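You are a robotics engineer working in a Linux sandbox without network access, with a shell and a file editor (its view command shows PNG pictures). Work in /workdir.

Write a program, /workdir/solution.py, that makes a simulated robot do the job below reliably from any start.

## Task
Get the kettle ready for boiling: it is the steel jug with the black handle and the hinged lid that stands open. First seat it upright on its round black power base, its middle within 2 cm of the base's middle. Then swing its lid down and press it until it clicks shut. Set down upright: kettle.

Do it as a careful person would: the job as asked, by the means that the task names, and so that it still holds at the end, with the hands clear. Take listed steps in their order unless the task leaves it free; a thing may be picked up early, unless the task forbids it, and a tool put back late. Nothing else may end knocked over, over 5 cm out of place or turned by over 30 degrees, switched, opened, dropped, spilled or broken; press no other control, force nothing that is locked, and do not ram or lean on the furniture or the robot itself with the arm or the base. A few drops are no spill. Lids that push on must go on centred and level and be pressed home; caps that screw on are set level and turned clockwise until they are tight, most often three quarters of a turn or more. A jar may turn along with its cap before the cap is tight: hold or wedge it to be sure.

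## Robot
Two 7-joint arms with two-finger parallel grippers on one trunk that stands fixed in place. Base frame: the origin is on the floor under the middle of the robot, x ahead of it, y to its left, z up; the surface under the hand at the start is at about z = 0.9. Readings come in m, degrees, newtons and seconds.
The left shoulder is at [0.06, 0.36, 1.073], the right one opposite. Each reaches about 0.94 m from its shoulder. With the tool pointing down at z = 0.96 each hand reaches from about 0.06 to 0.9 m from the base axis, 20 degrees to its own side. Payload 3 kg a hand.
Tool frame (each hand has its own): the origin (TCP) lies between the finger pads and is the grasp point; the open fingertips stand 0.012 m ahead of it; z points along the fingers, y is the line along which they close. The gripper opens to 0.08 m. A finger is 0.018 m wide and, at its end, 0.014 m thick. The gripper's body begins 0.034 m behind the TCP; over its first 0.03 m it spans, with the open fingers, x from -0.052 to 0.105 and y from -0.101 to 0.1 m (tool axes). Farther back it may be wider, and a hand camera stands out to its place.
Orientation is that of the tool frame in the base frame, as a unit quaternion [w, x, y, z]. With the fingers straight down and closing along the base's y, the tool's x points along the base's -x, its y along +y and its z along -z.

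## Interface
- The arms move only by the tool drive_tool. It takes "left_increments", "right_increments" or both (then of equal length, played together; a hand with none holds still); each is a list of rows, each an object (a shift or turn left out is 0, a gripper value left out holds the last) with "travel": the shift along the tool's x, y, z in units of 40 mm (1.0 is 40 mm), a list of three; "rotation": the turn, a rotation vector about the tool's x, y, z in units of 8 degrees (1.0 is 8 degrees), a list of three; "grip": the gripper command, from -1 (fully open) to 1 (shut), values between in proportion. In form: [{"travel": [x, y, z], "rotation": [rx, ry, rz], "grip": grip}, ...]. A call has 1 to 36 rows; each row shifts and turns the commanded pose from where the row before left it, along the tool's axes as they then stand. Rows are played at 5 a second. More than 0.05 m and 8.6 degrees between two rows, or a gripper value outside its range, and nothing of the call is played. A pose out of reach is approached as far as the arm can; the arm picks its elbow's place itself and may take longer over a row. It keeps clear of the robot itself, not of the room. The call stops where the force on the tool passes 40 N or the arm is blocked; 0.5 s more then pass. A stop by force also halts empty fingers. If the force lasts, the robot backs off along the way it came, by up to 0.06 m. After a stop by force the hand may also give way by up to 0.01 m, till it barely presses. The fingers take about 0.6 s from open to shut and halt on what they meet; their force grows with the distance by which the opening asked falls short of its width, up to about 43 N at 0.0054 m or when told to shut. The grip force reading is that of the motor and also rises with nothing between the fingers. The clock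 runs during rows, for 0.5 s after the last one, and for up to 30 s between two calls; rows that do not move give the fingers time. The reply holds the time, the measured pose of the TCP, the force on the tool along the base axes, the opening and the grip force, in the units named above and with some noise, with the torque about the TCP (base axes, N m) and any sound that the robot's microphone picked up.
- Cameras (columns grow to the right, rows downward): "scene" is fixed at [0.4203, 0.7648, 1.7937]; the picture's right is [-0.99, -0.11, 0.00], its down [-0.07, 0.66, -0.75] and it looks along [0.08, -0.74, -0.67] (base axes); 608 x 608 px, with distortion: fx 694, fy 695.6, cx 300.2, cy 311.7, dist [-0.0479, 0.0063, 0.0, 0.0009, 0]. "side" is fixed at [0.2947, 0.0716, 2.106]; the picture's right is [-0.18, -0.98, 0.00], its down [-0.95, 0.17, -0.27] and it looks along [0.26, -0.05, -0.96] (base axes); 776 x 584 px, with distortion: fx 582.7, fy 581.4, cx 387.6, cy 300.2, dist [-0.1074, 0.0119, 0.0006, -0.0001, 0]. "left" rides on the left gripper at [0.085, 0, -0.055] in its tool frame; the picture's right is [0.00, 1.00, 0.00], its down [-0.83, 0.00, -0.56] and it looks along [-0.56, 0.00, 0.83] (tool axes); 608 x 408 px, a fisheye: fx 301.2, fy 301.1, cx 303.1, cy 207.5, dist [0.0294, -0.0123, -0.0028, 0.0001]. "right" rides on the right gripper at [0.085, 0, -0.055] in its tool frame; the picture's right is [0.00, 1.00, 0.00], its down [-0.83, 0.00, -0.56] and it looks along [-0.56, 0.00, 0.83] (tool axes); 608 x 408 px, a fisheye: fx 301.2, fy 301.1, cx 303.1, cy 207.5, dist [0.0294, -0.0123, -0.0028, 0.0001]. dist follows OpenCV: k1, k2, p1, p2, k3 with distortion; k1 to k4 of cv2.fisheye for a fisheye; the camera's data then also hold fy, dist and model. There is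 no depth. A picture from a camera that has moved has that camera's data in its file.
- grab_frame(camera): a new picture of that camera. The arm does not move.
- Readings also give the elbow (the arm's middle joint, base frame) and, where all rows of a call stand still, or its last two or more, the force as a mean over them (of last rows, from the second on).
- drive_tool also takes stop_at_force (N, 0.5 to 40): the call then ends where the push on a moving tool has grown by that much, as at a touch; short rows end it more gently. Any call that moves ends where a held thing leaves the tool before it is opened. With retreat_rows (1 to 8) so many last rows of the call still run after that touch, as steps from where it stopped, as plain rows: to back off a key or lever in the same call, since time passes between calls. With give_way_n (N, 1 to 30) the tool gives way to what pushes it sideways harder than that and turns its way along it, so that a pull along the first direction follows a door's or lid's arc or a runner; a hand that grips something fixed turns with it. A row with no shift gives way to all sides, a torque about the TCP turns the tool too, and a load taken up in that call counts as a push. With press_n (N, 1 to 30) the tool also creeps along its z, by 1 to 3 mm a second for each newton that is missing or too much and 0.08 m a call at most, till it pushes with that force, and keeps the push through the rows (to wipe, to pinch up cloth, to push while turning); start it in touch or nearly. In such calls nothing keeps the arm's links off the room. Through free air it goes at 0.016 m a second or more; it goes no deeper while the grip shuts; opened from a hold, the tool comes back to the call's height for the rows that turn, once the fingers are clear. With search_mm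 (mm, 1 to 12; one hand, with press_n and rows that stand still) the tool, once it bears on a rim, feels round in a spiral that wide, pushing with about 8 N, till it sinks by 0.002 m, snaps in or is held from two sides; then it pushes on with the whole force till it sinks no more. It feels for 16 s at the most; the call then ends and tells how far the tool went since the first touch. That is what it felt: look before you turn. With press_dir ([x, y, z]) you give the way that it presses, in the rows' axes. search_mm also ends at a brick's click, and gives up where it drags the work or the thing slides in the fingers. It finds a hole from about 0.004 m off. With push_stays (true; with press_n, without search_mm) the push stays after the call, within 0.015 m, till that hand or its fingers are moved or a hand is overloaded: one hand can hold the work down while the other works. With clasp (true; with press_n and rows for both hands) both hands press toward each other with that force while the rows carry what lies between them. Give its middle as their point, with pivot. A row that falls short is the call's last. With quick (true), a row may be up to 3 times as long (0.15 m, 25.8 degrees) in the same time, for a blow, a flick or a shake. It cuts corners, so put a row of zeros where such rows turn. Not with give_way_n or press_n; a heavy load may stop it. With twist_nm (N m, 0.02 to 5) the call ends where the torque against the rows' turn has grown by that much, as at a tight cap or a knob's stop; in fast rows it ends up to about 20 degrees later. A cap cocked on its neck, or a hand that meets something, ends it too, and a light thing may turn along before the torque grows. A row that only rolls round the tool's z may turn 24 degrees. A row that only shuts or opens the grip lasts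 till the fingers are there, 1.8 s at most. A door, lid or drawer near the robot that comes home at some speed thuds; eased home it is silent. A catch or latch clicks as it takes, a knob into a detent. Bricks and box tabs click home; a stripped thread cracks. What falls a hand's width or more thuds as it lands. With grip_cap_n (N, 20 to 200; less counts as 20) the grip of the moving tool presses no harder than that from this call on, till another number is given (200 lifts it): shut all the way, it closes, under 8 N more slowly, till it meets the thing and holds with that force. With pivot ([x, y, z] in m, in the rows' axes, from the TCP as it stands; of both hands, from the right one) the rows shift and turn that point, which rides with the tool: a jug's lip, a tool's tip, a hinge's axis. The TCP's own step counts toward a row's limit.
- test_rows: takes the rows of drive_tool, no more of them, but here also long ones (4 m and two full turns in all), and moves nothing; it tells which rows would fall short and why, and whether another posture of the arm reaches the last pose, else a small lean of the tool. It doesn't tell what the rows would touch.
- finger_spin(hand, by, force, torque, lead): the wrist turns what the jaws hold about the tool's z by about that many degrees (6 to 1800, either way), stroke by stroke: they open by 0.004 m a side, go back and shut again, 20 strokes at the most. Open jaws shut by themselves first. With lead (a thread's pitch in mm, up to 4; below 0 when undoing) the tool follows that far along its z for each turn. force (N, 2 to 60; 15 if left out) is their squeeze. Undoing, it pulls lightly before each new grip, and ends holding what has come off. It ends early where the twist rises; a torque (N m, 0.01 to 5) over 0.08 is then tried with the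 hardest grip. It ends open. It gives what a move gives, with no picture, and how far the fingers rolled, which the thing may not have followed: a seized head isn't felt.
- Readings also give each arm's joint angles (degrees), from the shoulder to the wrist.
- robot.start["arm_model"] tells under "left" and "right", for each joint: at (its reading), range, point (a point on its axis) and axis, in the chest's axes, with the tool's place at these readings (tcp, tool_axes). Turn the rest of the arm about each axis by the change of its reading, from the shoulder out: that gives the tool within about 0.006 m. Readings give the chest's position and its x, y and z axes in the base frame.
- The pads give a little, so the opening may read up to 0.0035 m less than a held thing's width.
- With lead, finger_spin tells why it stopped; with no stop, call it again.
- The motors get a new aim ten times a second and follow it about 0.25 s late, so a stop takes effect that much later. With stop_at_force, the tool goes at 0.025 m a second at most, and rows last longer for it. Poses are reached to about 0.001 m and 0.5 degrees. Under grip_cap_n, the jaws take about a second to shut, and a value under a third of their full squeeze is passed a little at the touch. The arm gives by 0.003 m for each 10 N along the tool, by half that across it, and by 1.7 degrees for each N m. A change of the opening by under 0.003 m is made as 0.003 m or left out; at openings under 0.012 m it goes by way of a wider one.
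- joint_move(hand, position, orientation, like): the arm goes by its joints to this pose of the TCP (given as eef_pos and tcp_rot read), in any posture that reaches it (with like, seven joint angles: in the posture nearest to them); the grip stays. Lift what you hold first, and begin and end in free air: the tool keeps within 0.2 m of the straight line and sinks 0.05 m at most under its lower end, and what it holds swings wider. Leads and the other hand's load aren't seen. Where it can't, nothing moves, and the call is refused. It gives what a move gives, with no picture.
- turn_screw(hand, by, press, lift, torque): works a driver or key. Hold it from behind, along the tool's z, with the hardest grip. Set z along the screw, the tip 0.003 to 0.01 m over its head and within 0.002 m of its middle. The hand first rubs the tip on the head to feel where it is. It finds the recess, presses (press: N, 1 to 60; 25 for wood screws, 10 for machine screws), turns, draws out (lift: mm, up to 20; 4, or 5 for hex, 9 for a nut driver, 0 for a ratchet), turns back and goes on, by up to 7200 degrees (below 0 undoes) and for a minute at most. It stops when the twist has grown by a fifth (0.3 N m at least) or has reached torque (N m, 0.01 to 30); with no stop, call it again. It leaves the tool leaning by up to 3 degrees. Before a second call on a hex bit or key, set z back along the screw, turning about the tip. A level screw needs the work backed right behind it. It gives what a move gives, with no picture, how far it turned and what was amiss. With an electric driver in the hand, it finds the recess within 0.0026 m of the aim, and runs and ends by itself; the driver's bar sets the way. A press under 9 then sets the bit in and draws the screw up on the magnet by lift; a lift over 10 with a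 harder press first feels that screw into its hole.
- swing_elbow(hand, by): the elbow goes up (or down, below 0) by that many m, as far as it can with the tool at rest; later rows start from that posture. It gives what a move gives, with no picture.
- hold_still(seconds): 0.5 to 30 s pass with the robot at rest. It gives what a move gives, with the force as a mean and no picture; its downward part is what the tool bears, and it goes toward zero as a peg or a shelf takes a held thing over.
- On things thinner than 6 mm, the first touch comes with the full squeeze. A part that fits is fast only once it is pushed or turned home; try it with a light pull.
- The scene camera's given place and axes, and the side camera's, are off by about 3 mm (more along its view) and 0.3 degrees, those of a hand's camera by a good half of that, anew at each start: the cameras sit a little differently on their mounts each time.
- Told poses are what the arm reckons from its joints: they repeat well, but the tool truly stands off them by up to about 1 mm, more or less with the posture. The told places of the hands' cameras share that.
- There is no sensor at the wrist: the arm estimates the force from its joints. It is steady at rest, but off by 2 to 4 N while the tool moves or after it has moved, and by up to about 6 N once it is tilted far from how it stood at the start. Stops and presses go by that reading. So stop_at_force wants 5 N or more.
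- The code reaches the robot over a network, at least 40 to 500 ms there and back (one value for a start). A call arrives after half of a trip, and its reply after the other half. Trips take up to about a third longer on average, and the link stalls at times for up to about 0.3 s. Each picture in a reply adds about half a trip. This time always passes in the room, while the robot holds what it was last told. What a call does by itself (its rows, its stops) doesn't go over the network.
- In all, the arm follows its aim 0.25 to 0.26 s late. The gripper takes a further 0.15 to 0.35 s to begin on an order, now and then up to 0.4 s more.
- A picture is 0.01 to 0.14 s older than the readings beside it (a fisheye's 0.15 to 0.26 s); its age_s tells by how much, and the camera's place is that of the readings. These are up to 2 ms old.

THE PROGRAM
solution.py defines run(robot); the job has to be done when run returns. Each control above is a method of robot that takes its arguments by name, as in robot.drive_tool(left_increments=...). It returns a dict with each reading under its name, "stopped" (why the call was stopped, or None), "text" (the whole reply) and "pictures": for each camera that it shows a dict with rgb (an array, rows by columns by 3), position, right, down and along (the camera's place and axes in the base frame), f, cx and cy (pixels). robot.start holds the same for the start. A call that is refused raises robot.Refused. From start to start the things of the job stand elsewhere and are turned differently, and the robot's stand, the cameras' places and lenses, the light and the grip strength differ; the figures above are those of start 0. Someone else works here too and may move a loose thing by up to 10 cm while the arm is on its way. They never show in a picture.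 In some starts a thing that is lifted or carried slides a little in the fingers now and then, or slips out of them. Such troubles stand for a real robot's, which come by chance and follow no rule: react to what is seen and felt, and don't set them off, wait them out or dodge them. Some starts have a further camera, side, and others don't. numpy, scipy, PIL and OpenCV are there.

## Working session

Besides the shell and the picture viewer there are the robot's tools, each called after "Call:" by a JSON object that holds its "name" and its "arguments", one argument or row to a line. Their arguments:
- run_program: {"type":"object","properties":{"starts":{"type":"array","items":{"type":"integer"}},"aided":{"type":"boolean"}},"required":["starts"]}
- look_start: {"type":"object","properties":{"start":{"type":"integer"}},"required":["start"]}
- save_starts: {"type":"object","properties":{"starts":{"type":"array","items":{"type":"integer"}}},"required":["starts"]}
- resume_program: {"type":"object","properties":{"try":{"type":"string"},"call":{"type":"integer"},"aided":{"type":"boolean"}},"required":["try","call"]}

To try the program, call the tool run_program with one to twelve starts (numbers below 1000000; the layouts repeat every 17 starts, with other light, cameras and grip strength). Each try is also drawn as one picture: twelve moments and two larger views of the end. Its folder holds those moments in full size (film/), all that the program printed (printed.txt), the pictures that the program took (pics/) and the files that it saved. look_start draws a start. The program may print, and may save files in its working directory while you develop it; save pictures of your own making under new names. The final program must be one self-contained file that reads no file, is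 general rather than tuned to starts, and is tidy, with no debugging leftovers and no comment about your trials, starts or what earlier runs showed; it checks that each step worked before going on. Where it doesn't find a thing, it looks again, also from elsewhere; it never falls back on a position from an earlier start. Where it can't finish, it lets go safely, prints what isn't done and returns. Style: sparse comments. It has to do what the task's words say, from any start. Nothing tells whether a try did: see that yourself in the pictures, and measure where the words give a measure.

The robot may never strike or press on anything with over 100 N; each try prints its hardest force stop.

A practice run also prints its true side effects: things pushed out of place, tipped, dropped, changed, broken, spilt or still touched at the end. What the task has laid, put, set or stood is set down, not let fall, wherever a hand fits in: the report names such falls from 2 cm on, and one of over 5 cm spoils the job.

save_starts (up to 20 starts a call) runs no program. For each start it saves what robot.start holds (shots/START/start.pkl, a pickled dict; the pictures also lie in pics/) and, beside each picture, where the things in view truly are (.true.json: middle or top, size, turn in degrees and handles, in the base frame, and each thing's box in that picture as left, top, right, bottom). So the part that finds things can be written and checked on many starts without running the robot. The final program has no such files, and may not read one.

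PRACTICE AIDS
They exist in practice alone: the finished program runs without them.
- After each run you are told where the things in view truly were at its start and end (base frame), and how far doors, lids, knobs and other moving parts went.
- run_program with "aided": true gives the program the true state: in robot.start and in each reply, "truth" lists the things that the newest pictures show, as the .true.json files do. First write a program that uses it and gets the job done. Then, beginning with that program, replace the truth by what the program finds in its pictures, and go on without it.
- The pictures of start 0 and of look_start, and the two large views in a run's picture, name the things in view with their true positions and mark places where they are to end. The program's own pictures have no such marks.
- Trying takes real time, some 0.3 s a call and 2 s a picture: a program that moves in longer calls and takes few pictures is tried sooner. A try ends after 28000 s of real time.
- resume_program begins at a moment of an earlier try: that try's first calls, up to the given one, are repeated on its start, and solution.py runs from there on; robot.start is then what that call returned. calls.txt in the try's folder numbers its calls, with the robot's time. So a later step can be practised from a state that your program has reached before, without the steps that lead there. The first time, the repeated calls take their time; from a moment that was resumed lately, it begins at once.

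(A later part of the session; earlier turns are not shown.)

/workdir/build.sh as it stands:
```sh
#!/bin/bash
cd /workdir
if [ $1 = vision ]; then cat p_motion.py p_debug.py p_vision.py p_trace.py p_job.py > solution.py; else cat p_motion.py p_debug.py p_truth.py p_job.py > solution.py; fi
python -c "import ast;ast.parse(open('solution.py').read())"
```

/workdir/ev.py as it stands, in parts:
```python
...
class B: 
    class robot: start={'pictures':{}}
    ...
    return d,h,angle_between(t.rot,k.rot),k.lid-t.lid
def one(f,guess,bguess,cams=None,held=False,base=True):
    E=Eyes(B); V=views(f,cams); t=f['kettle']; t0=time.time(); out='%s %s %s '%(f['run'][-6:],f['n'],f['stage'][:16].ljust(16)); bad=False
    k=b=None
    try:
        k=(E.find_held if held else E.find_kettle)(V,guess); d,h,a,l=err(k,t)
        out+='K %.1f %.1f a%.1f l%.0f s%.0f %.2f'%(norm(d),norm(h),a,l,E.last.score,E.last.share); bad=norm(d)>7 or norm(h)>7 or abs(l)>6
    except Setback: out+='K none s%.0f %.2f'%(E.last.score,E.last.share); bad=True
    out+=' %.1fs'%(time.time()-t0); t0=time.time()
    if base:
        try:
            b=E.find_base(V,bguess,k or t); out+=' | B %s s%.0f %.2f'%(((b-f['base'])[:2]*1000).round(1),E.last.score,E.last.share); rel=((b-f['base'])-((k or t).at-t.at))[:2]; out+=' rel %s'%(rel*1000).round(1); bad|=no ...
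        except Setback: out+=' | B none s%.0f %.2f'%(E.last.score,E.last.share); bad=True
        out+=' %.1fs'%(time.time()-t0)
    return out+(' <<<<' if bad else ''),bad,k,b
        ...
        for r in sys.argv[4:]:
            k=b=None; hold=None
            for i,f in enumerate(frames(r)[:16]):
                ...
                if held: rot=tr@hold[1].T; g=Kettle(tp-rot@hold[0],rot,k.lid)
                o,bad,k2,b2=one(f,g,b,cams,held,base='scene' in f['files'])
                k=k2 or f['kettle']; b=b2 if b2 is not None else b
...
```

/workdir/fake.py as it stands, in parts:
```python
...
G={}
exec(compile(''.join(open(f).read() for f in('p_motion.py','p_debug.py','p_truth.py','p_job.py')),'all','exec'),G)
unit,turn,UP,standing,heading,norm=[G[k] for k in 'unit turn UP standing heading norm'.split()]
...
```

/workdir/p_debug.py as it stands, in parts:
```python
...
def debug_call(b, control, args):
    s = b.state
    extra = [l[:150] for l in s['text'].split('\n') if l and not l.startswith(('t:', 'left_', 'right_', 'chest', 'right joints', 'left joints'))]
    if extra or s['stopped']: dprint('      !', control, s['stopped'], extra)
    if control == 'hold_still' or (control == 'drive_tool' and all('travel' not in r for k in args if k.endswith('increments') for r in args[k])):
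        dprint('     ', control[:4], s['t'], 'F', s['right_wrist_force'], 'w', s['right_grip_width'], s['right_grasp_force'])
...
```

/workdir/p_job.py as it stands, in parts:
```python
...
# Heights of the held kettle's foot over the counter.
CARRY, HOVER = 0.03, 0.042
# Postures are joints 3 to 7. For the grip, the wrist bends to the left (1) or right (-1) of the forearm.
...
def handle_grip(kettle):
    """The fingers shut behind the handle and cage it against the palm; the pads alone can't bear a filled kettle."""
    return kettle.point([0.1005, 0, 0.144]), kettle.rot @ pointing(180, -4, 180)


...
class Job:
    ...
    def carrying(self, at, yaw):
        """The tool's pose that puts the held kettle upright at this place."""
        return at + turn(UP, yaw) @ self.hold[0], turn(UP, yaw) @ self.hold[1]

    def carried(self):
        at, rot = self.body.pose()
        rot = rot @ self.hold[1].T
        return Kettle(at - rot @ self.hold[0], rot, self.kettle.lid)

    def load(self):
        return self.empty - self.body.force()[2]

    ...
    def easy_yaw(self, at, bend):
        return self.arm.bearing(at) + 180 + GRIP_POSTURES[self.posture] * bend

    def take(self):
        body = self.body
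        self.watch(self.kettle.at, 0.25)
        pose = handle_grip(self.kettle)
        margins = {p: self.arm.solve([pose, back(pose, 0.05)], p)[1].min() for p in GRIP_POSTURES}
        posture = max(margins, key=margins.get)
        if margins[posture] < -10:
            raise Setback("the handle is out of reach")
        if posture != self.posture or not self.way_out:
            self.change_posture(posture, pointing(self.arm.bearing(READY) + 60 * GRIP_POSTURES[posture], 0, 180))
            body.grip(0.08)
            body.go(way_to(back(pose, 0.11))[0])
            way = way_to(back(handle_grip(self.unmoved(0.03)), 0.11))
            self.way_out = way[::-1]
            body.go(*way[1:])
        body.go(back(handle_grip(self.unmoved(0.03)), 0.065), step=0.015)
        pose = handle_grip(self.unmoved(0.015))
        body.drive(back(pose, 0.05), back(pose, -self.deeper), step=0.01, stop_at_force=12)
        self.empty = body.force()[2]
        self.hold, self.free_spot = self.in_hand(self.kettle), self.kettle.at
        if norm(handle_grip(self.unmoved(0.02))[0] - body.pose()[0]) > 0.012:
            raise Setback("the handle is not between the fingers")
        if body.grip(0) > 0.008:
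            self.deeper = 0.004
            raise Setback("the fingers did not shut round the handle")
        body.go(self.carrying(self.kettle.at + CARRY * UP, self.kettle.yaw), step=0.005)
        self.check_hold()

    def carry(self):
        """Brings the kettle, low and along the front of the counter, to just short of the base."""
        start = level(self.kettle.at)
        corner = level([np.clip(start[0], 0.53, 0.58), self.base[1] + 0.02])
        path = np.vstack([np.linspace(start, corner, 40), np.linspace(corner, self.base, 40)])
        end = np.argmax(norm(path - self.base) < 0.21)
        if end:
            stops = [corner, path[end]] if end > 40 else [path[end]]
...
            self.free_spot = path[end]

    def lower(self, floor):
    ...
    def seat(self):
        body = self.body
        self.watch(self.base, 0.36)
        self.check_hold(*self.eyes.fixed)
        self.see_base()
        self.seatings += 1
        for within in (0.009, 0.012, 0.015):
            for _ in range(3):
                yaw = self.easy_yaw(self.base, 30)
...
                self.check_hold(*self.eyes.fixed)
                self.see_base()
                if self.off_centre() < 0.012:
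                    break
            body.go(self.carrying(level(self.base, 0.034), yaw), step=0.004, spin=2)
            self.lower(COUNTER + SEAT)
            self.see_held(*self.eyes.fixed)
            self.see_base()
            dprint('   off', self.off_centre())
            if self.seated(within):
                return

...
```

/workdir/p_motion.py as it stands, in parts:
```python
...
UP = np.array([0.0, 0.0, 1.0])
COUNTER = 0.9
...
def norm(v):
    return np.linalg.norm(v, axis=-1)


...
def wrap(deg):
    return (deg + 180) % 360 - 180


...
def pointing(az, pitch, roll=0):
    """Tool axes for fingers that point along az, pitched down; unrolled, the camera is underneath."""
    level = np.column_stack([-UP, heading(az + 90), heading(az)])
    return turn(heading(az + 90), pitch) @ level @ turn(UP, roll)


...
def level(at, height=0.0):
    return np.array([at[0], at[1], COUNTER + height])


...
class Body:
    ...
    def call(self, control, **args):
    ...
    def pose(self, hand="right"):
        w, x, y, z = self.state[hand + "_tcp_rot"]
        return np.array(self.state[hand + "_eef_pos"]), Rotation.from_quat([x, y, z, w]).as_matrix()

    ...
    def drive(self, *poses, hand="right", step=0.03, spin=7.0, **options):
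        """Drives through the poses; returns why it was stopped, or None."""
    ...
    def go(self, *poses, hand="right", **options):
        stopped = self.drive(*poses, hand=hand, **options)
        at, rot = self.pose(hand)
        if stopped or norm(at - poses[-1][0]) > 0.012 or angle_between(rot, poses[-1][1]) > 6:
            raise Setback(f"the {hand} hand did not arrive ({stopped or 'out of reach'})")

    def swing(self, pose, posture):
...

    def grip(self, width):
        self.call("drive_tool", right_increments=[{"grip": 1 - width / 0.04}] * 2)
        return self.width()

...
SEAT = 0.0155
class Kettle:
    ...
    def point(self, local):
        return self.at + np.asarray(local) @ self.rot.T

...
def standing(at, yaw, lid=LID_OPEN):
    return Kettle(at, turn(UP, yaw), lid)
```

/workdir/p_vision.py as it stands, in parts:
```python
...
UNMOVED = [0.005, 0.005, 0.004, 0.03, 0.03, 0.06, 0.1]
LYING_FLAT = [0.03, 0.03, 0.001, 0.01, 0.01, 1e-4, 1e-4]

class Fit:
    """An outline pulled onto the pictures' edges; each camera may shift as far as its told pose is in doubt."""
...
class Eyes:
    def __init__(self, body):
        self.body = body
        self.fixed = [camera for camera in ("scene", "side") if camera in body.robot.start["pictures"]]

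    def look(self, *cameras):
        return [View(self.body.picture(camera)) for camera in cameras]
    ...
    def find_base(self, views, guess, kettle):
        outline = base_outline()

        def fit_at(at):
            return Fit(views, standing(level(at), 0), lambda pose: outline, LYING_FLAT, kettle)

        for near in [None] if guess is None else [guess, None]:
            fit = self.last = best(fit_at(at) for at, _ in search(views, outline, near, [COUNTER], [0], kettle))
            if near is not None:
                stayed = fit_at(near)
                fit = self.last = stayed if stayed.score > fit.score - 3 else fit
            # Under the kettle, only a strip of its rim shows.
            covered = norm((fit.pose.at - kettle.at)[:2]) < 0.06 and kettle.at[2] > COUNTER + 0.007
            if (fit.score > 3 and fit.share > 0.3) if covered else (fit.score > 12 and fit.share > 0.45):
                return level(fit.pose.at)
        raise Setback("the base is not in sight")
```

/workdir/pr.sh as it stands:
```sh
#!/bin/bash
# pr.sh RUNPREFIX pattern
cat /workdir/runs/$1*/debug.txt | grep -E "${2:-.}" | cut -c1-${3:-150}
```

```bash
cd /workdir && sed -i "s/'left joints'))\]/'left joints', 'stops so far'))]/" p_debug.py; ./pr.sh 011_start202 "." 135 | grep -v "stops so far" | head -32; for r in 200 201; do echo == $r; ./pr.sh 011_start$r "ERR|off|hold \[|SET" 120; done
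```

```text
   kettle [0.5069 0.1933 0.8991] yaw -90.2 tilt 0.0 lid 82 s165 0.67 ERR [ 1.9 -2.  -1.2] a0.3 l-0
   base [ 0.8807 -0.2325] s48 0.62 ERR [ 3.7 -3.5]
  l watch<take 7.3 [0.308 0.443 1.35 ] e 1 0 F [1 0 1] q 18,-53,-19,118,-9,107,-49
  r change_posture<take 8.8 [ 0.4   -0.2    1.369] e 1 0 F [ 2 -1  0] q 16,-26,6,100,3,106,22
  r change_posture<take 11.8 [ 0.4  -0.2   1.37] e 0 0 F [4 2 0] q -8,-43,-1,142,89,94,81
      driv 12.9 F [4.3, 1.3, 0.2] w 0.0799 0.0
  r take<attempt 15.1 [ 0.44  -0.017  1.32 ] e 1 0 F [5 0 0] q 0,-28,19,136,108,78,69
   kettle [0.5031 0.1948 0.9   ] yaw -90.1 tilt 0.0 lid 81 s97 0.71 ERR [-2.  -0.5 -0.3] a0.3 l-1
  r take<attempt 18.8 [ 0.504 -0.015  1.036] e 1 0 F [ 4 -1 -1] q -0,11,19,136,106,80,31
   kettle [0.5026 0.1953 0.8998] yaw -89.9 tilt 0.1 lid 81 s140 0.81 ERR [-2.4  0.  -0.5] a0.2 l-1
  r take<attempt 21.3 [0.502 0.03  1.04 ] e 1 0 F [ 3 -3 -1] q 3,13,22,133,110,76,31
   kettle [0.503  0.1953 0.8998] yaw -90.0 tilt 0.1 lid 81 s140 0.82 ERR [-2.   0.1 -0.5] a0.2 l-1
  r take<attempt 25.5 [0.503 0.095 1.044] e 1 0 F [ 5 -2  0] q 8,17,25,126,115,69,30
      hold 26.7 F [4.9, -1.3, -0.5] w 0.0799 0.0
   kettle [0.5034 0.1945 0.8996] yaw -90.0 tilt 0.1 lid 81 s100 0.75 ERR [-1.6 -0.2 -0.3] a0.1 l-1
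      driv 29.5 F [4.7, 1.0, -1.2] w 0.0 24.1
  r take<attempt 31.4 [0.504 0.093 1.071] e 3 1 F [ 5 -1 -9] q 8,13,25,126,114,68,35
      hold 32.6 F [4.3, -1.2, -9.3] w 0.0 26.9
   held [0.5326 0.1742 0.9122] yaw -101.9 tilt 7.0 lid 82 s91 0.67 ERR [-1.5 -2.1 -2.3] a0.9 l0
   hold [ 0.1019 -0.0019  0.1493] [-3.4  9.2 11.6]
  r carry<attempt 42.9 [ 0.628 -0.311  1.066] e 13 1 F [  4  -1 -10] q -19,18,1,124,94,98,42
SETBACK the right hand did not arrive (out of reach)
      hold 44.1 F [5.0, -0.1, -9.6] w 0.0 27.1
  r lower<recover 47.4 [ 0.628 -0.31   1.048] e 5 0 F [ 1 -2  0] q -21,20,3,123,94,98,39
      hold 48.6 F [1.6, -2.2, 0.7] w 0.0 27.0
      driv 50.4 F [4.5, -0.8, -1.0] w 0.0799 0.0
  r let_go<recover 52.7 [ 0.604 -0.393  1.028] e 1 0 F [6 1 1] q -27,24,-1,121,87,107,38
  r withdraw<recover 56.3 [ 0.442 -0.395  1.32 ] e 2 0 F [ 6  0 -1] q -31,-25,-8,139,88,114,70
   kettle [ 0.6742 -0.2157  0.9002] yaw -115.4 tilt 0.1 lid 82 s166 0.69 ERR [-1.9  1.3  0.3] a0.3 l-0
   base [ 0.8775 -0.2296] s26 0.53 ERR [ 0.5 -0.6]
  l watch<take 61.0 [0.43 0.18 1.35] e 0 0 F [3 2 1] q 27,-32,-4,114,9,83,-35
      driv 62.1 F [6.9, 0.1, 1.6] w 0.0799 0.2
== 200
   kettle [ 0.5136 -0.1338  0.8996] yaw -89.7 tilt 0.1 lid 81 s175 0.66 ERR [-2.4  0.8 -0.5] a0.3 l-1
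   base [ 0.753  -0.3016] s59 0.82 ERR [-3.  -0.6]
   kettle [ 0.5138 -0.1343  0.8997] yaw -89.5 tilt 0.0 lid 81 s74 0.60 ERR [-2.2  0.3 -0.3] a0.5 l-1
   kettle [ 0.5151 -0.1343  0.9001] yaw -90.0 tilt 0.1 lid 82 s116 0.75 ERR [-0.9  0.3  0.1] a0.1 l0
   kettle [ 0.5149 -0.1345  0.9003] yaw -90.0 tilt 0.1 lid 82 s118 0.74 ERR [-1.1  0.1  0.2] a0.1 l0
   kettle [ 0.515  -0.1349  0.9003] yaw -89.9 tilt 0.0 lid 82 s85 0.73 ERR [-1.  -0.7  0.4] a0.2 l-0
   held [ 0.5148 -0.1283  0.9306] yaw -90.4 tilt 2.5 lid 80 s76 0.67 ERR [-1.4  1.3  1.7] a1.1 l-2
   hold [0.1015 0.001  0.1475] [0.  1.8 0.2]
   held [ 0.5467 -0.2851  0.9274] yaw -121.3 tilt 0.9 lid 80 s143 0.69 ERR [-1.7  0.1  0.4] a0.3 l-1
   hold [0.1018 0.0005 0.1472] [0.  3.  0.3]
   base [ 0.7546 -0.3007] s56 0.80 ERR [-1.4  0.3]
   held [ 0.7546 -0.3003  0.9428] yaw -145.6 tilt 0.4 lid 78 s126 0.63 ERR [-0.2  0.4  1.9] a0.8 l-3
   hold [0.1012 0.0007 0.1471] [0.1 2.8 0.9]
   base [ 0.7543 -0.3001] s23 0.79 ERR [-1.7  0.9]
   held [ 0.7541 -0.2995  0.9171] yaw -144.9 tilt 0.2 lid 80 s124 0.69 ERR [-1.5  0.4  1. ] a0.4 l-2
   hold [0.1014 0.0006 0.1468] [0.  3.2 0.6]
   base [ 0.7539 -0.3007] s26 0.71 ERR [-2.1  0.3]
   off 0.0011465191911288742
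   kettle [ 0.7539 -0.2997  0.9172] yaw -144.7 tilt 0.4 lid 81 s176 0.77 ERR [-1.   0.2  1.3] a0.4 l-1
   base [ 0.7544 -0.3004] s32 0.73 ERR [-1.6  0.6]
   off 0.000871984625623904
   kettle [ 0.7547 -0.3004  0.9159] yaw -145.1 tilt 0.4 lid 82 s68 0.63 ERR [-0.1 -0.5  0.1] a0.7 l0
   kettle [ 0.7556 -0.2984  0.9167] yaw -144.5 tilt 0.2 lid 0 s148 0.75 ERR [0.8 1.5 0.9] a0.3 l0
   base [ 0.7563 -0.3001] s28 0.65 ERR [0.3 0.9]
   off 0.0018069337577507208
== 201
   kettle [0.634  0.2359 0.8999] yaw -90.2 tilt 0.0 lid 82 s198 0.72 ERR [-0.1  0.5 -0.1] a0.2 l0
   base [ 0.8533 -0.0041] s50 0.80 ERR [-0.7 -0.1]
   kettle [0.6328 0.2354 0.8998] yaw -90.3 tilt 0.0 lid 82 s69 0.70 ERR [-1.2 -0.  -0.2] a0.3 l-0
   kettle [0.633  0.2358 0.8999] yaw -90.2 tilt 0.0 lid 82 s117 0.73 ERR [-1.   0.4 -0.2] a0.2 l0
   kettle [0.6326 0.2361 0.9002] yaw -90.1 tilt 0.0 lid 82 s117 0.71 ERR [-1.4  0.7  0.1] a0.1 l-0
   kettle [0.6325 0.2354 0.8999] yaw -90.1 tilt 0.0 lid 82 s90 0.69 ERR [-1.6  0.  -0.1] a0.1 l-0
   held [0.631  0.2387 0.9304] yaw -90.3 tilt 0.6 lid 82 s81 0.65 ERR [-0.8 -0.6  0.1] a0.3 l-0
   hold [0.1029 0.0017 0.1443] [-0.   4.1  0.5]
   held [ 0.6616 -0.0094  0.9128] yaw -102.7 tilt 6.6 lid 81 s141 0.64 ERR [-0.6 -1.2 -0.5] a0.8 l-0
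   hold [0.1024 0.0002 0.1488] [-2.4  8.8  5.1]
   base [ 0.8542 -0.0033] s39 0.66 ERR [0.2 0.7]
   held [0.854  0.0004 0.9494] yaw -125.1 tilt 1.6 lid 81 s101 0.68 ERR [-1.9 -0.   0.3] a0.4 l-0
   hold [0.1013 0.0001 0.148 ] [-2.2  9.   4.4]
   base [ 0.8522 -0.0049] s16 0.72 ERR [-1.8 -0.9]
   held [ 0.8539 -0.0034  0.9179] yaw -126.2 tilt 1.0 lid 81 s132 0.72 ERR [-1.6 -0.3  0.4] a0.3 l-0
   hold [0.101  0.0003 0.1483] [-2.   8.7  4.8]
   base [ 0.8514 -0.0052] s18 0.68 ERR [-2.6 -1.2]
   off 0.0030404128900897716
   kettle [ 0.8524 -0.0039  0.9166] yaw -126.9 tilt 0.4 lid 81 s174 0.75 ERR [-0.3  0.3  0.7] a0.4 l-1
   base [ 0.8527 -0.0043] s25 0.58 ERR [-1.3 -0.3]
   off 0.0009157029789153982
   kettle [ 0.8515 -0.004   0.9157] yaw -127.2 tilt 0.1 lid 81 s91 0.78 ERR [-1.1  0.2 -0.3] a0.4 l-1
   kettle [ 0.8534 -0.0033  0.9167] yaw -126.9 tilt 0.5 lid 0 s178 0.68 ERR [0.8 0.9 0.7] a0.5 l0
   base [ 0.8537 -0.0039] s27 0.58 ERR [-0.3  0.1]
   off 0.0011338573995313542
```

```bash
cd /workdir && for r in runs/010_* runs/011_*; do echo $r; grep -E -B7 " r carry" $r/debug.txt | grep -E " r (carry|take)" | tail -2| cut -c1-110; done; grep -n "" runs/011_start202/calls.txt | sed -n '28,36p;52,62p' | cut -c1-260
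```

```text
runs/010_start100
  r take<attempt 30.0 [0.505 0.092 1.075] e 1 1 F [  0  -1 -11] q 8,13,25,127,115,70,33
  r carry<attempt 41.3 [ 0.632 -0.311  1.072] e 2 0 F [-1  1 -9] q -14,2,5,140,120,71,32
runs/010_start101
  r take<attempt 23.2 [ 0.503 -0.217  1.074] e 1 0 F [  3   4 -16] q -0,3,-10,140,85,99,37
  r carry<attempt 28.2 [ 0.536 -0.345  1.072] e 0 1 F [  3   2 -16] q -7,-3,-16,147,97,89,36
runs/010_start102
  r take<attempt 24.4 [0.491 0.078 1.074] e 1 0 F [  0   1 -10] q 8,10,24,131,116,71,34
  r carry<attempt 32.7 [ 0.623 -0.24   1.068] e 2 1 F [ -1   3 -10] q -12,11,4,130,100,86,40
runs/010_start108
  r take<attempt 28.0 [0.402 0.02  1.073] e 2 0 F [  3   1 -13] q 8,-7,22,151,118,78,32
  r carry<attempt 37.1 [ 0.607 -0.256  1.068] e 2 1 F [  3   1 -13] q -10,10,-0,132,99,89,39
runs/010_start112
  r take<attempt 28.6 [0.653 0.214 1.074] e 1 1 F [  0   2 -17] q 15,46,29,80,100,53,47
  r carry<attempt 37.5 [ 0.584 -0.149  1.07 ] e 1 0 F [ -1   3 -16] q -20,12,22,130,96,86,38
runs/010_start113
  r take<attempt 29.6 [0.505 0.068 1.074] e 2 0 F [  2   2 -14] q 7,11,23,129,113,71,35
  r carry<attempt 37.9 [ 0.494 -0.29   1.076] e 1 1 F [  1   1 -15] q -18,-6,-2,151,93,95,36
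runs/011_start200
  r take<attempt 29.1 [ 0.515 -0.236  1.073] e 1 1 F [ -3  -2 -14] q -1,5,-12,137,83,101,38
  r carry<attempt 34.5 [ 0.496 -0.371  1.076] e 2 1 F [ -6   0 -16] q -10,-10,-20,152,90,88,37
runs/011_start201
  r take<attempt 36.9 [0.632 0.134 1.074] e 0 0 F [  0   0 -16] q 8,34,26,98,103,62,42
  r carry<attempt 44.8 [ 0.638 -0.092  1.072] e 2 2 F [ 0  1 -9] q -10,18,19,119,99,77,42
runs/011_start202
  r take<attempt 31.4 [0.504 0.093 1.071] e 3 1 F [ 5 -1 -9] q 8,13,25,126,114,68,35
  r carry<attempt 42.9 [ 0.628 -0.311  1.066] e 13 1 F [  4  -1 -10] q -19,18,1,124,94,98,42
28:28 42.9 s drive_tool
29:29 44.1 s hold_still
30:30 47.4 s drive_tool
31:31 48.6 s hold_still
32:32 50.4 s drive_tool
33:33 52.7 s drive_tool
34:34 56.3 s drive_tool
35:35 56.5 s grab_frame
36:36 56.8 s grab_frame
52:52 75.2 s grab_frame
53:53 75.6 s grab_frame
54:54 77.5 s drive_tool
55:55 80.4 s drive_tool
56:56 81.6 s hold_still
57:57 81.9 s grab_frame
58:58 82.2 s grab_frame
59:59 84.0 s drive_tool
60:60 85.2 s hold_still
61:61 85.4 s grab_frame
62:62 85.8 s grab_frame
```

```bash
cd /workdir && cp solution.py /tmp/keep.py && cat p_motion.py p_debug.py > solution.py && cat >> solution.py <<'E'
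def run(robot):
    b = Body(robot)
    def rep(tag, stopped): print(tag, stopped, b.state['t'], b.state['right_wrist_force'], b.state['right_grip_width'], b.state['right_grasp_force'])
    rep('steps', b.call("drive_tool", right_increments=[{"grip": 1 - w / 0.04} for w in (0.034, 0.028, 0.022, 0.016, 0.0, 0.0)]))
    b.call("hold_still", seconds=0.5); rep('still', None)
    at, rot = b.pose()
    rep('lift', b.drive((at + 0.03 * UP, rot), step=0.005)); print((b.pose()[0] - at) * 1000, Rotation.from_matrix(rot.T @ b.pose()[1]).as_rotvec(degrees=True))
    for i in range(2):
        b.call("hold_still", seconds=0.5); print((b.pose()[0] - at) * 1000, Rotation.from_matrix(rot.T @ b.pose()[1]).as_rotvec(degrees=True), b.state['right_torque'])
    p, r = b.pose()
    b.drive((p + [-0.12, -0.1, 0], r), step=0.015); print((b.pose()[0] - p) * 1000, Rotation.from_matrix(rot.T @ b.pose()[1]).as_rotvec(degrees=True))
    b.drive((at + [-0.12, -0.1, 0], rot), step=0.005)
    b.grip(0.08)
E
```

```text
(no output)
```

Call:
{"name": "resume_program", "arguments": {
  "try": "011_start202",
  "call": 53,
  "aided": true
}}

```text
start 202: the program ran to its end; ended at 93 s after 8 calls; force stops 0; side effects: none; picture: runs/012_start202/film.png
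truly, at the start (base frame, m): kettle middle [0.505, 0.164, 0.998], turned -90.0 degrees; kettle base middle [0.877, -0.229, 0.916], turned -13.0 degrees; kettle lid middle [0.506, 0.142, 1.156], turned to 82.0 degrees (shut 0.0, open 82.0)
truly, at the end (base frame, m): kettle middle [0.545, -0.343, 0.998], turned -117.0 degrees; kettle base middle [0.877, -0.229, 0.916], turned -13.0 degrees; kettle lid middle [0.535, -0.362, 1.156], turned to 81.8 degrees (shut 0.0, open 82.0); kettle switch middle [0.448, -0.32, 0.922], turned to 0.0 degrees (shut 0.0, open 14.0); tap spout middle [0.888, -0.59, 1.062], turned to 0.0 degrees (shut -50.0, open 50.0); dish brush middle [0.665, -0.67, 0.772], turned -90.0 degrees; sponge middle [0.83, -0.5, 0.768]
truly, parts that move: kettle lid turns from 0 (shut) to 82 (open) degrees: 82 at the start, 81.6 to 82 on the way, 81.8 at the end; kettle switch turns from 0 (shut) to 14 (open) degrees: 0 at the start, 0 to 0 on the way, 0 at the end; dishwasher dial turns from 0 (shut) to 120 (open) degrees: 0 at the start, 0 to 0 on the way, 0 at the end; tap spout turns from -50 (shut) to 50 (open) degrees: 0 at the start, 0 to 0 on the way, 0 at the end; right corkscrew wing turns from 0 (shut) to 130 (open) degrees: -0 at the start, -0 to -0 on the way, -0 at the end; corkscrew frame slides from 0 (shut) to 30 (open) mm: -0 at the start, -0 to -0 on the way, -0 at the end; left corkscrew wing turns from 0 (shut) to 130 (open) degrees: -0 at the start, -0 to -0 on the way, -0 at the end; hot tap turns from 0 (shut) to 90 (open) degrees: 0 at the start, 0 to 0 on the way, 0 at the end
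steps None 79.0 [7.6, 1.8, -0.3] 0.0 23.6
still None 80.2 [7.7, 1.6, -0.4] 0.0 24.2
lift None 82.4 [5.1, -0.3, -15.4] 0.0 24.3
[-0.4 -1.5 29.6] [0.1092 0.3357 0.0806]
[-0.3 -1.3 29.3] [-0.0021  0.8069  0.0681] [-0.83, 0.34, 0.63]
[-0.3 -1.3 29.3] [-0.0021  0.8069  0.0681] [-0.82, 0.35, 0.64]
[-119.4 -100.5    0.9] [-0.0021  0.8069  0.0681]
```

```bash
cd /workdir && python - <<'E'
def edit(path,*pairs):
    s=open(path).read()
    for a,b in pairs:
        assert s.count(a)==1,(path,a,s.count(a))
        s=s.replace(a,b)
    open(path,'w').write(s)
edit('p_motion.py',
('''        stopped = self.drive(*poses, hand=hand, **options)
        at, rot = self.pose(hand)
''','''        stopped = self.drive(*poses, hand=hand, **options)
        if not stopped and norm(self.pose(hand)[0] - poses[-1][0]) > 0.005:
            stopped = self.drive(poses[-1], hand=hand, **options)
        at, rot = self.pose(hand)
'''),
('''    def grip(self, width):
        self.call("drive_tool", right_increments=[{"grip": 1 - width / 0.04}] * 2)
''','''    def grip(self, *widths):
        self.call("drive_tool", right_increments=[{"grip": 1 - width / 0.04} for width in widths + widths[-1:]])
'''))
edit('p_job.py',
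("kettle.point([0.1005, 0, 0.144]), kettle.rot @ pointing(180, -4, 180)","kettle.point([0.101, 0, 0.145]), kettle.rot @ pointing(180, -6, 180)"),
("CARRY, HOVER = 0.03, 0.042","CARRY, HOVER = 0.03, 0.047"),
("        if body.grip(0) > 0.008:","        if body.grip(0.034, 0.028, 0.022, 0.016, 0) > 0.008:"),
('''            stops = [corner, path[end]] if end > 40 else [path[end]]
            way = [self.carrying(level(at, CARRY), self.easy_yaw(at, 50)) for at in stops]
            self.body.go(self.carrying(level(start, CARRY), self.kettle.yaw), *way, step=0.015, spin=3)
            self.free_spot = path[end]
''','''            self.move_held(start, CARRY, self.kettle.yaw)
            for at in [corner, path[end]] if end > 40 else [path[end]]:
                self.move_held(at, CARRY, self.easy_yaw(at, 50))
                self.free_spot = at
'''),
('''    def load(self):
''','''    def move_held(self, place, height, yaw):
        """Short legs keep the height true while the arm gives under the load."""
        kettle = self.carried()
        shift, swing = level(place, height) - kettle.at, wrap(yaw - kettle.yaw)
        for part in np.linspace(0, 1, int(norm(shift) / 0.15) + 2)[1:]:
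            self.body.go(self.carrying(kettle.at + part * shift, kettle.yaw + part * swing), step=0.013, spin=3)

    def load(self):
'''),
('''                raised = self.carrying(level(self.kettle.at, HOVER), self.kettle.yaw)
                body.go(raised, self.carrying(level(self.base, HOVER), yaw), step=0.012, spin=3)
''','''                self.move_held(self.kettle.at, HOVER, self.kettle.yaw)
                self.move_held(self.base, HOVER, yaw)
'''),
("level(self.base, 0.034)","level(self.base, 0.038)"))
edit('p_vision.py',
("LYING_FLAT = [0.03, 0.03, 0.001, 0.01, 0.01, 1e-4, 1e-4]","LYING = [0.03, 0.03, 0.004, 0.05, 0.05, 1e-4, 1e-4]\nSLID = [0.03, 0.03, 0.001, 0.005, 0.005, 1e-4, 1e-4]"),
('''        self.fixed = [camera for camera in ("scene", "side") if camera in body.robot.start["pictures"]]
''','''        self.fixed = [camera for camera in ("scene", "side") if camera in body.robot.start["pictures"]]
        self.base_lies = standing(COUNTER * UP, 0)
'''),
('''        def fit_at(at):
            return Fit(views, standing(level(at), 0), lambda pose: outline, LYING_FLAT, kettle)
''','''        def fit_at(at, slack=SLID):
            start = Kettle([at[0], at[1], self.base_lies.at[2]], self.base_lies.rot)
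            return Fit(views, start, lambda pose: outline, slack, kettle)
'''),
('''            if (fit.score > 3 and fit.share > 0.3) if covered else (fit.score > 12 and fit.share > 0.45):
                return level(fit.pose.at)
''','''            if covered and fit.score > 3 and fit.share > 0.3:
                return level(fit.pose.at)
            if not covered and fit.score > 12 and fit.share > 0.4:
                # It may lie tilted on its cord, which can be told only while all of it shows.
                self.last = fit = fit_at(fit.pose.at, LYING)
                self.base_lies = fit.pose
                return level(fit.pose.point(SEAT * UP))
'''))
edit('p_vision.py',("                return level(fit.pose.at)\n","                return level(fit.pose.point(SEAT * UP))\n"))
edit('ev.py',("def one(f,guess,bguess,cams=None,held=False,base=True):\n    E=Eyes(B);","def one(f,guess,bguess,cams=None,held=False,base=True,E=None):\n    E=E or Eyes(B);"),
("k=b=None; hold=None","k=b=None; hold=None; E=Eyes(B)"),("base='scene' in f['files'])","base='scene' in f['files'],E=E)"),
("out+=' rel %s'%(rel*1000).round(1);","out+=' rel %s z%.1f t%.1f'%((rel*1000).round(1),E.base_lies.at[2]*1000-900,E.base_lies.tilt);"))
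E
export OMP_NUM_THREADS=1; python ev.py runs right,left,scene,side v 011_start202 010_start100  > /tmp/a.txt & python ev.py runs right,left,scene v  010_start100 010_start108 010_start113 > /tmp/b.txt; wait; cat /tmp/a.txt /tmp/b.txt | grep -E "B |<<<<" | cut -c1-150
```

```text
art202 001 survey<attempt   K 3.0 2.2 a0.3 l-0 s165 0.67 3.0s | B [ 2.9 -3.3] s63 0.75 rel [ 1.  -1.3] z1.2 t2.3 0.2s
art100 001 survey<attempt   K 1.9 1.3 a0.3 l0 s129 0.70 2.6s | B [-0.1  0.1] s36 0.72 rel [-0.7  0.9] z1.4 t1.8 0.2s
art100 036 see_held<check_h K 2.1 2.1 a0.2 l-0 s152 0.72 0.3s | B [-1.3  2.2] s33 0.80 rel [-1.6  0.6] z3.5 t3.3 0.1s
art100 043 see_held<check_h K 4.4 2.3 a1.3 l0 s69 0.68 0.3s | B [-1.4  1.3] s14 0.72 rel [-0.2  2.3] z3.5 t3.3 0.1s
art100 055 see_held<seat    K 5.0 1.7 a1.5 l0 s93 0.67 0.3s | B [-2.   1.4] s12 0.65 rel [0.1 2.7] z3.5 t3.3 0.1s
art100 063 unmoved<confirm_ K 1.7 1.9 a0.4 l-3 s91 0.57 0.2s | B [-0.7  2. ] s20 0.69 rel [-0.9  1.2] z3.5 t3.3 0.1s
art100 068 survey<attempt   K 1.3 2.2 a0.4 l-2 s98 0.59 0.2s | B [-1.1  2.1] s22 0.69 rel [-0.2  1.2] z3.5 t3.3 0.1s
art100 076 unmoved<take     K 4.6 14.9 a5.2 l0 s66 0.60 0.1s <<<<
art108 001 survey<attempt   K 1.2 1.0 a0.3 l0 s132 0.80 2.2s | B [ 0.8 -1.2] s47 0.75 rel [ 1.1 -0.1] z-0.2 t0.5 0.1s
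art108 035 see_held<check_h K 3.1 1.4 a0.7 l0 s77 0.63 0.3s | B [-2.4 -1. ] s22 0.54 rel [-0.7  1.3] z-0.5 t0.4 0.1s
art108 042 see_held<check_h K 1.6 2.3 a0.6 l-1 s68 0.69 0.3s | B [-1.8 -1.1] s16 0.66 rel [-0.7 -2.3] z-0.5 t0.4 0.1s
art108 057 see_held<seat    K 2.6 2.0 a0.5 l0 s68 0.69 0.2s | B [-2.9  0.1] s13 0.61 rel [-0.5 -1. ] z-0.5 t0.4 0.1s
art108 064 unmoved<confirm_ K 2.6 2.0 a0.3 l0 s86 0.68 0.2s | B [-2.9  0.4] s23 0.72 rel [-0.3  0. ] z-0.5 t0.4 0.1s
art108 092 unmoved<confirm_ K 5.8 5.2 a0.2 l0 s91 0.65 0.2s | B [-0.6  0.4] s17 0.54 rel [ 2.3 -3.8] z-0.5 t0.4 0.1s
art113 001 survey<attempt   K 1.8 0.9 a0.4 l-1 s154 0.72 2.3s | B [0.2 1. ] s44 0.72 rel [1.8 1.5] z0.5 t0.7 0.1s
art113 034 see_held<check_h K 0.9 1.0 a0.8 l-4 s91 0.66 0.3s | B [-1.2  2.1] s38 0.76 rel [-1.9  1.5] z-0.1 t0.4 0.1s
art113 041 see_held<check_h K 2.0 1.7 a0.2 l-2 s101 0.75 0.3s | B [-0.8  1.8] s12 0.66 rel [0.7 0.7] z-0.1 t0.4 0.1s
art113 058 see_held<seat    K 1.4 1.7 a0.5 l-3 s99 0.75 0.3s | B [0.1 3.5] s8 0.38 rel [0.8 2.5] z-0.1 t0.4 0.1s
art113 064 see_held<check_h K 1.7 2.3 a0.2 l-2 s106 0.74 0.3s | B [-1.2  3. ] s12 0.58 rel [-0.7  1.5] z-0.1 t0.4 0.1s
art113 076 see_held<seat    K 1.4 1.6 a0.5 l-3 s100 0.75 0.3s | B [1.4 3.3] s9 0.41 rel [2.5 3.1] z-0.1 t0.4 0.1s
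art113 084 unmoved<confirm_ K 1.9 2.1 a0.3 l-3 s128 0.77 0.2s | B [-0.7  1.8] s16 0.65 rel [0.3 0.2] z-0.1 t0.4 0.1s
art113 112 unmoved<confirm_ K 3.6 3.0 a0.4 l1 s133 0.74 0.2s | B [0.1 2.8] s19 0.54 rel [ 0.8 -0.7] z-0.1 t0.4 0.1sTraceback (most recent call last):
  File "/workdir/ev.py", line 36, in <module>
    if held: rot=tr@hold[1].T; g=Kettle(tp-rot@hold[0],rot,k.lid)
                    ~~~~^^^
TypeError: 'NoneType' object is not subscriptable
```

```bash
cd /workdir && python - <<'E'
e=open('ev.py').read()
e=e.replace("                if held: rot=tr@hold[1].T;","                if not held: prev=(tp,tr)\n                if held and not last_held and not r.startswith(('009','010')): hold=(k.rot.T@(prev[0]-k.at),k.rot.T@prev[1])\n                last_held=held\n                if held: rot=tr@hold[1].T;")
open('ev.py','w').write(e)
E
./build.sh truth; python fake.py all 2>&1 | tail -17 | cut -c1-120; ./build.sh vision
```

```text
0 None K[0.49 0.18] B[ 0.87 -0.16] t=103 lid=0 OK {'wall': (0.029, 'close_lid<attempt', 92)}
1 None K[0.7  0.02] B[ 0.83 -0.27] t=99 lid=0 OK {}
2 None K[0.58 0.08] B[ 0.76 -0.29] t=96 lid=0 OK {}
3 None K[0.62 0.28] B[ 0.61 -0.23] t=99 lid=0 OK {}
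4 None K[0.62 0.26] B[ 0.95 -0.15] t=108 lid=0 OK {}
5 None K[ 0.46 -0.14] B[ 0.85 -0.11] t=97 lid=0 OK {}
6 None K[0.4  0.12] B[ 0.85 -0.17] t=102 lid=0 OK {}
7 None K[0.52 0.25] B[ 0.81 -0.07] t=102 lid=0 OK {}
8 None K[0.44 0.02] B[ 0.72 -0.3 ] t=95 lid=0 OK {}
9 None K[0.49 0.16] B[ 0.74 -0.04] t=93 lid=0 OK {}
10 None K[0.65 0.32] B[ 0.81 -0.06] t=103 lid=0 OK {}
11 None K[0.5  0.17] B[ 0.73 -0.24] t=99 lid=0 OK {}
12 None K[0.57 0.27] B[ 0.72 -0.28] t=102 lid=0 OK {}
13 None K[ 0.52 -0.13] B[ 0.76 -0.3 ] t=95 lid=0 OK {}
14 None K[0.63 0.24] B[ 0.85 -0.  ] t=100 lid=0 OK {}
15 None K[0.5 0.2] B[ 0.88 -0.23] t=106 lid=0 OK {}
16 None K[ 0.5  -0.11] B[ 0.79 -0.27] t=96 lid=0 OK {}
```

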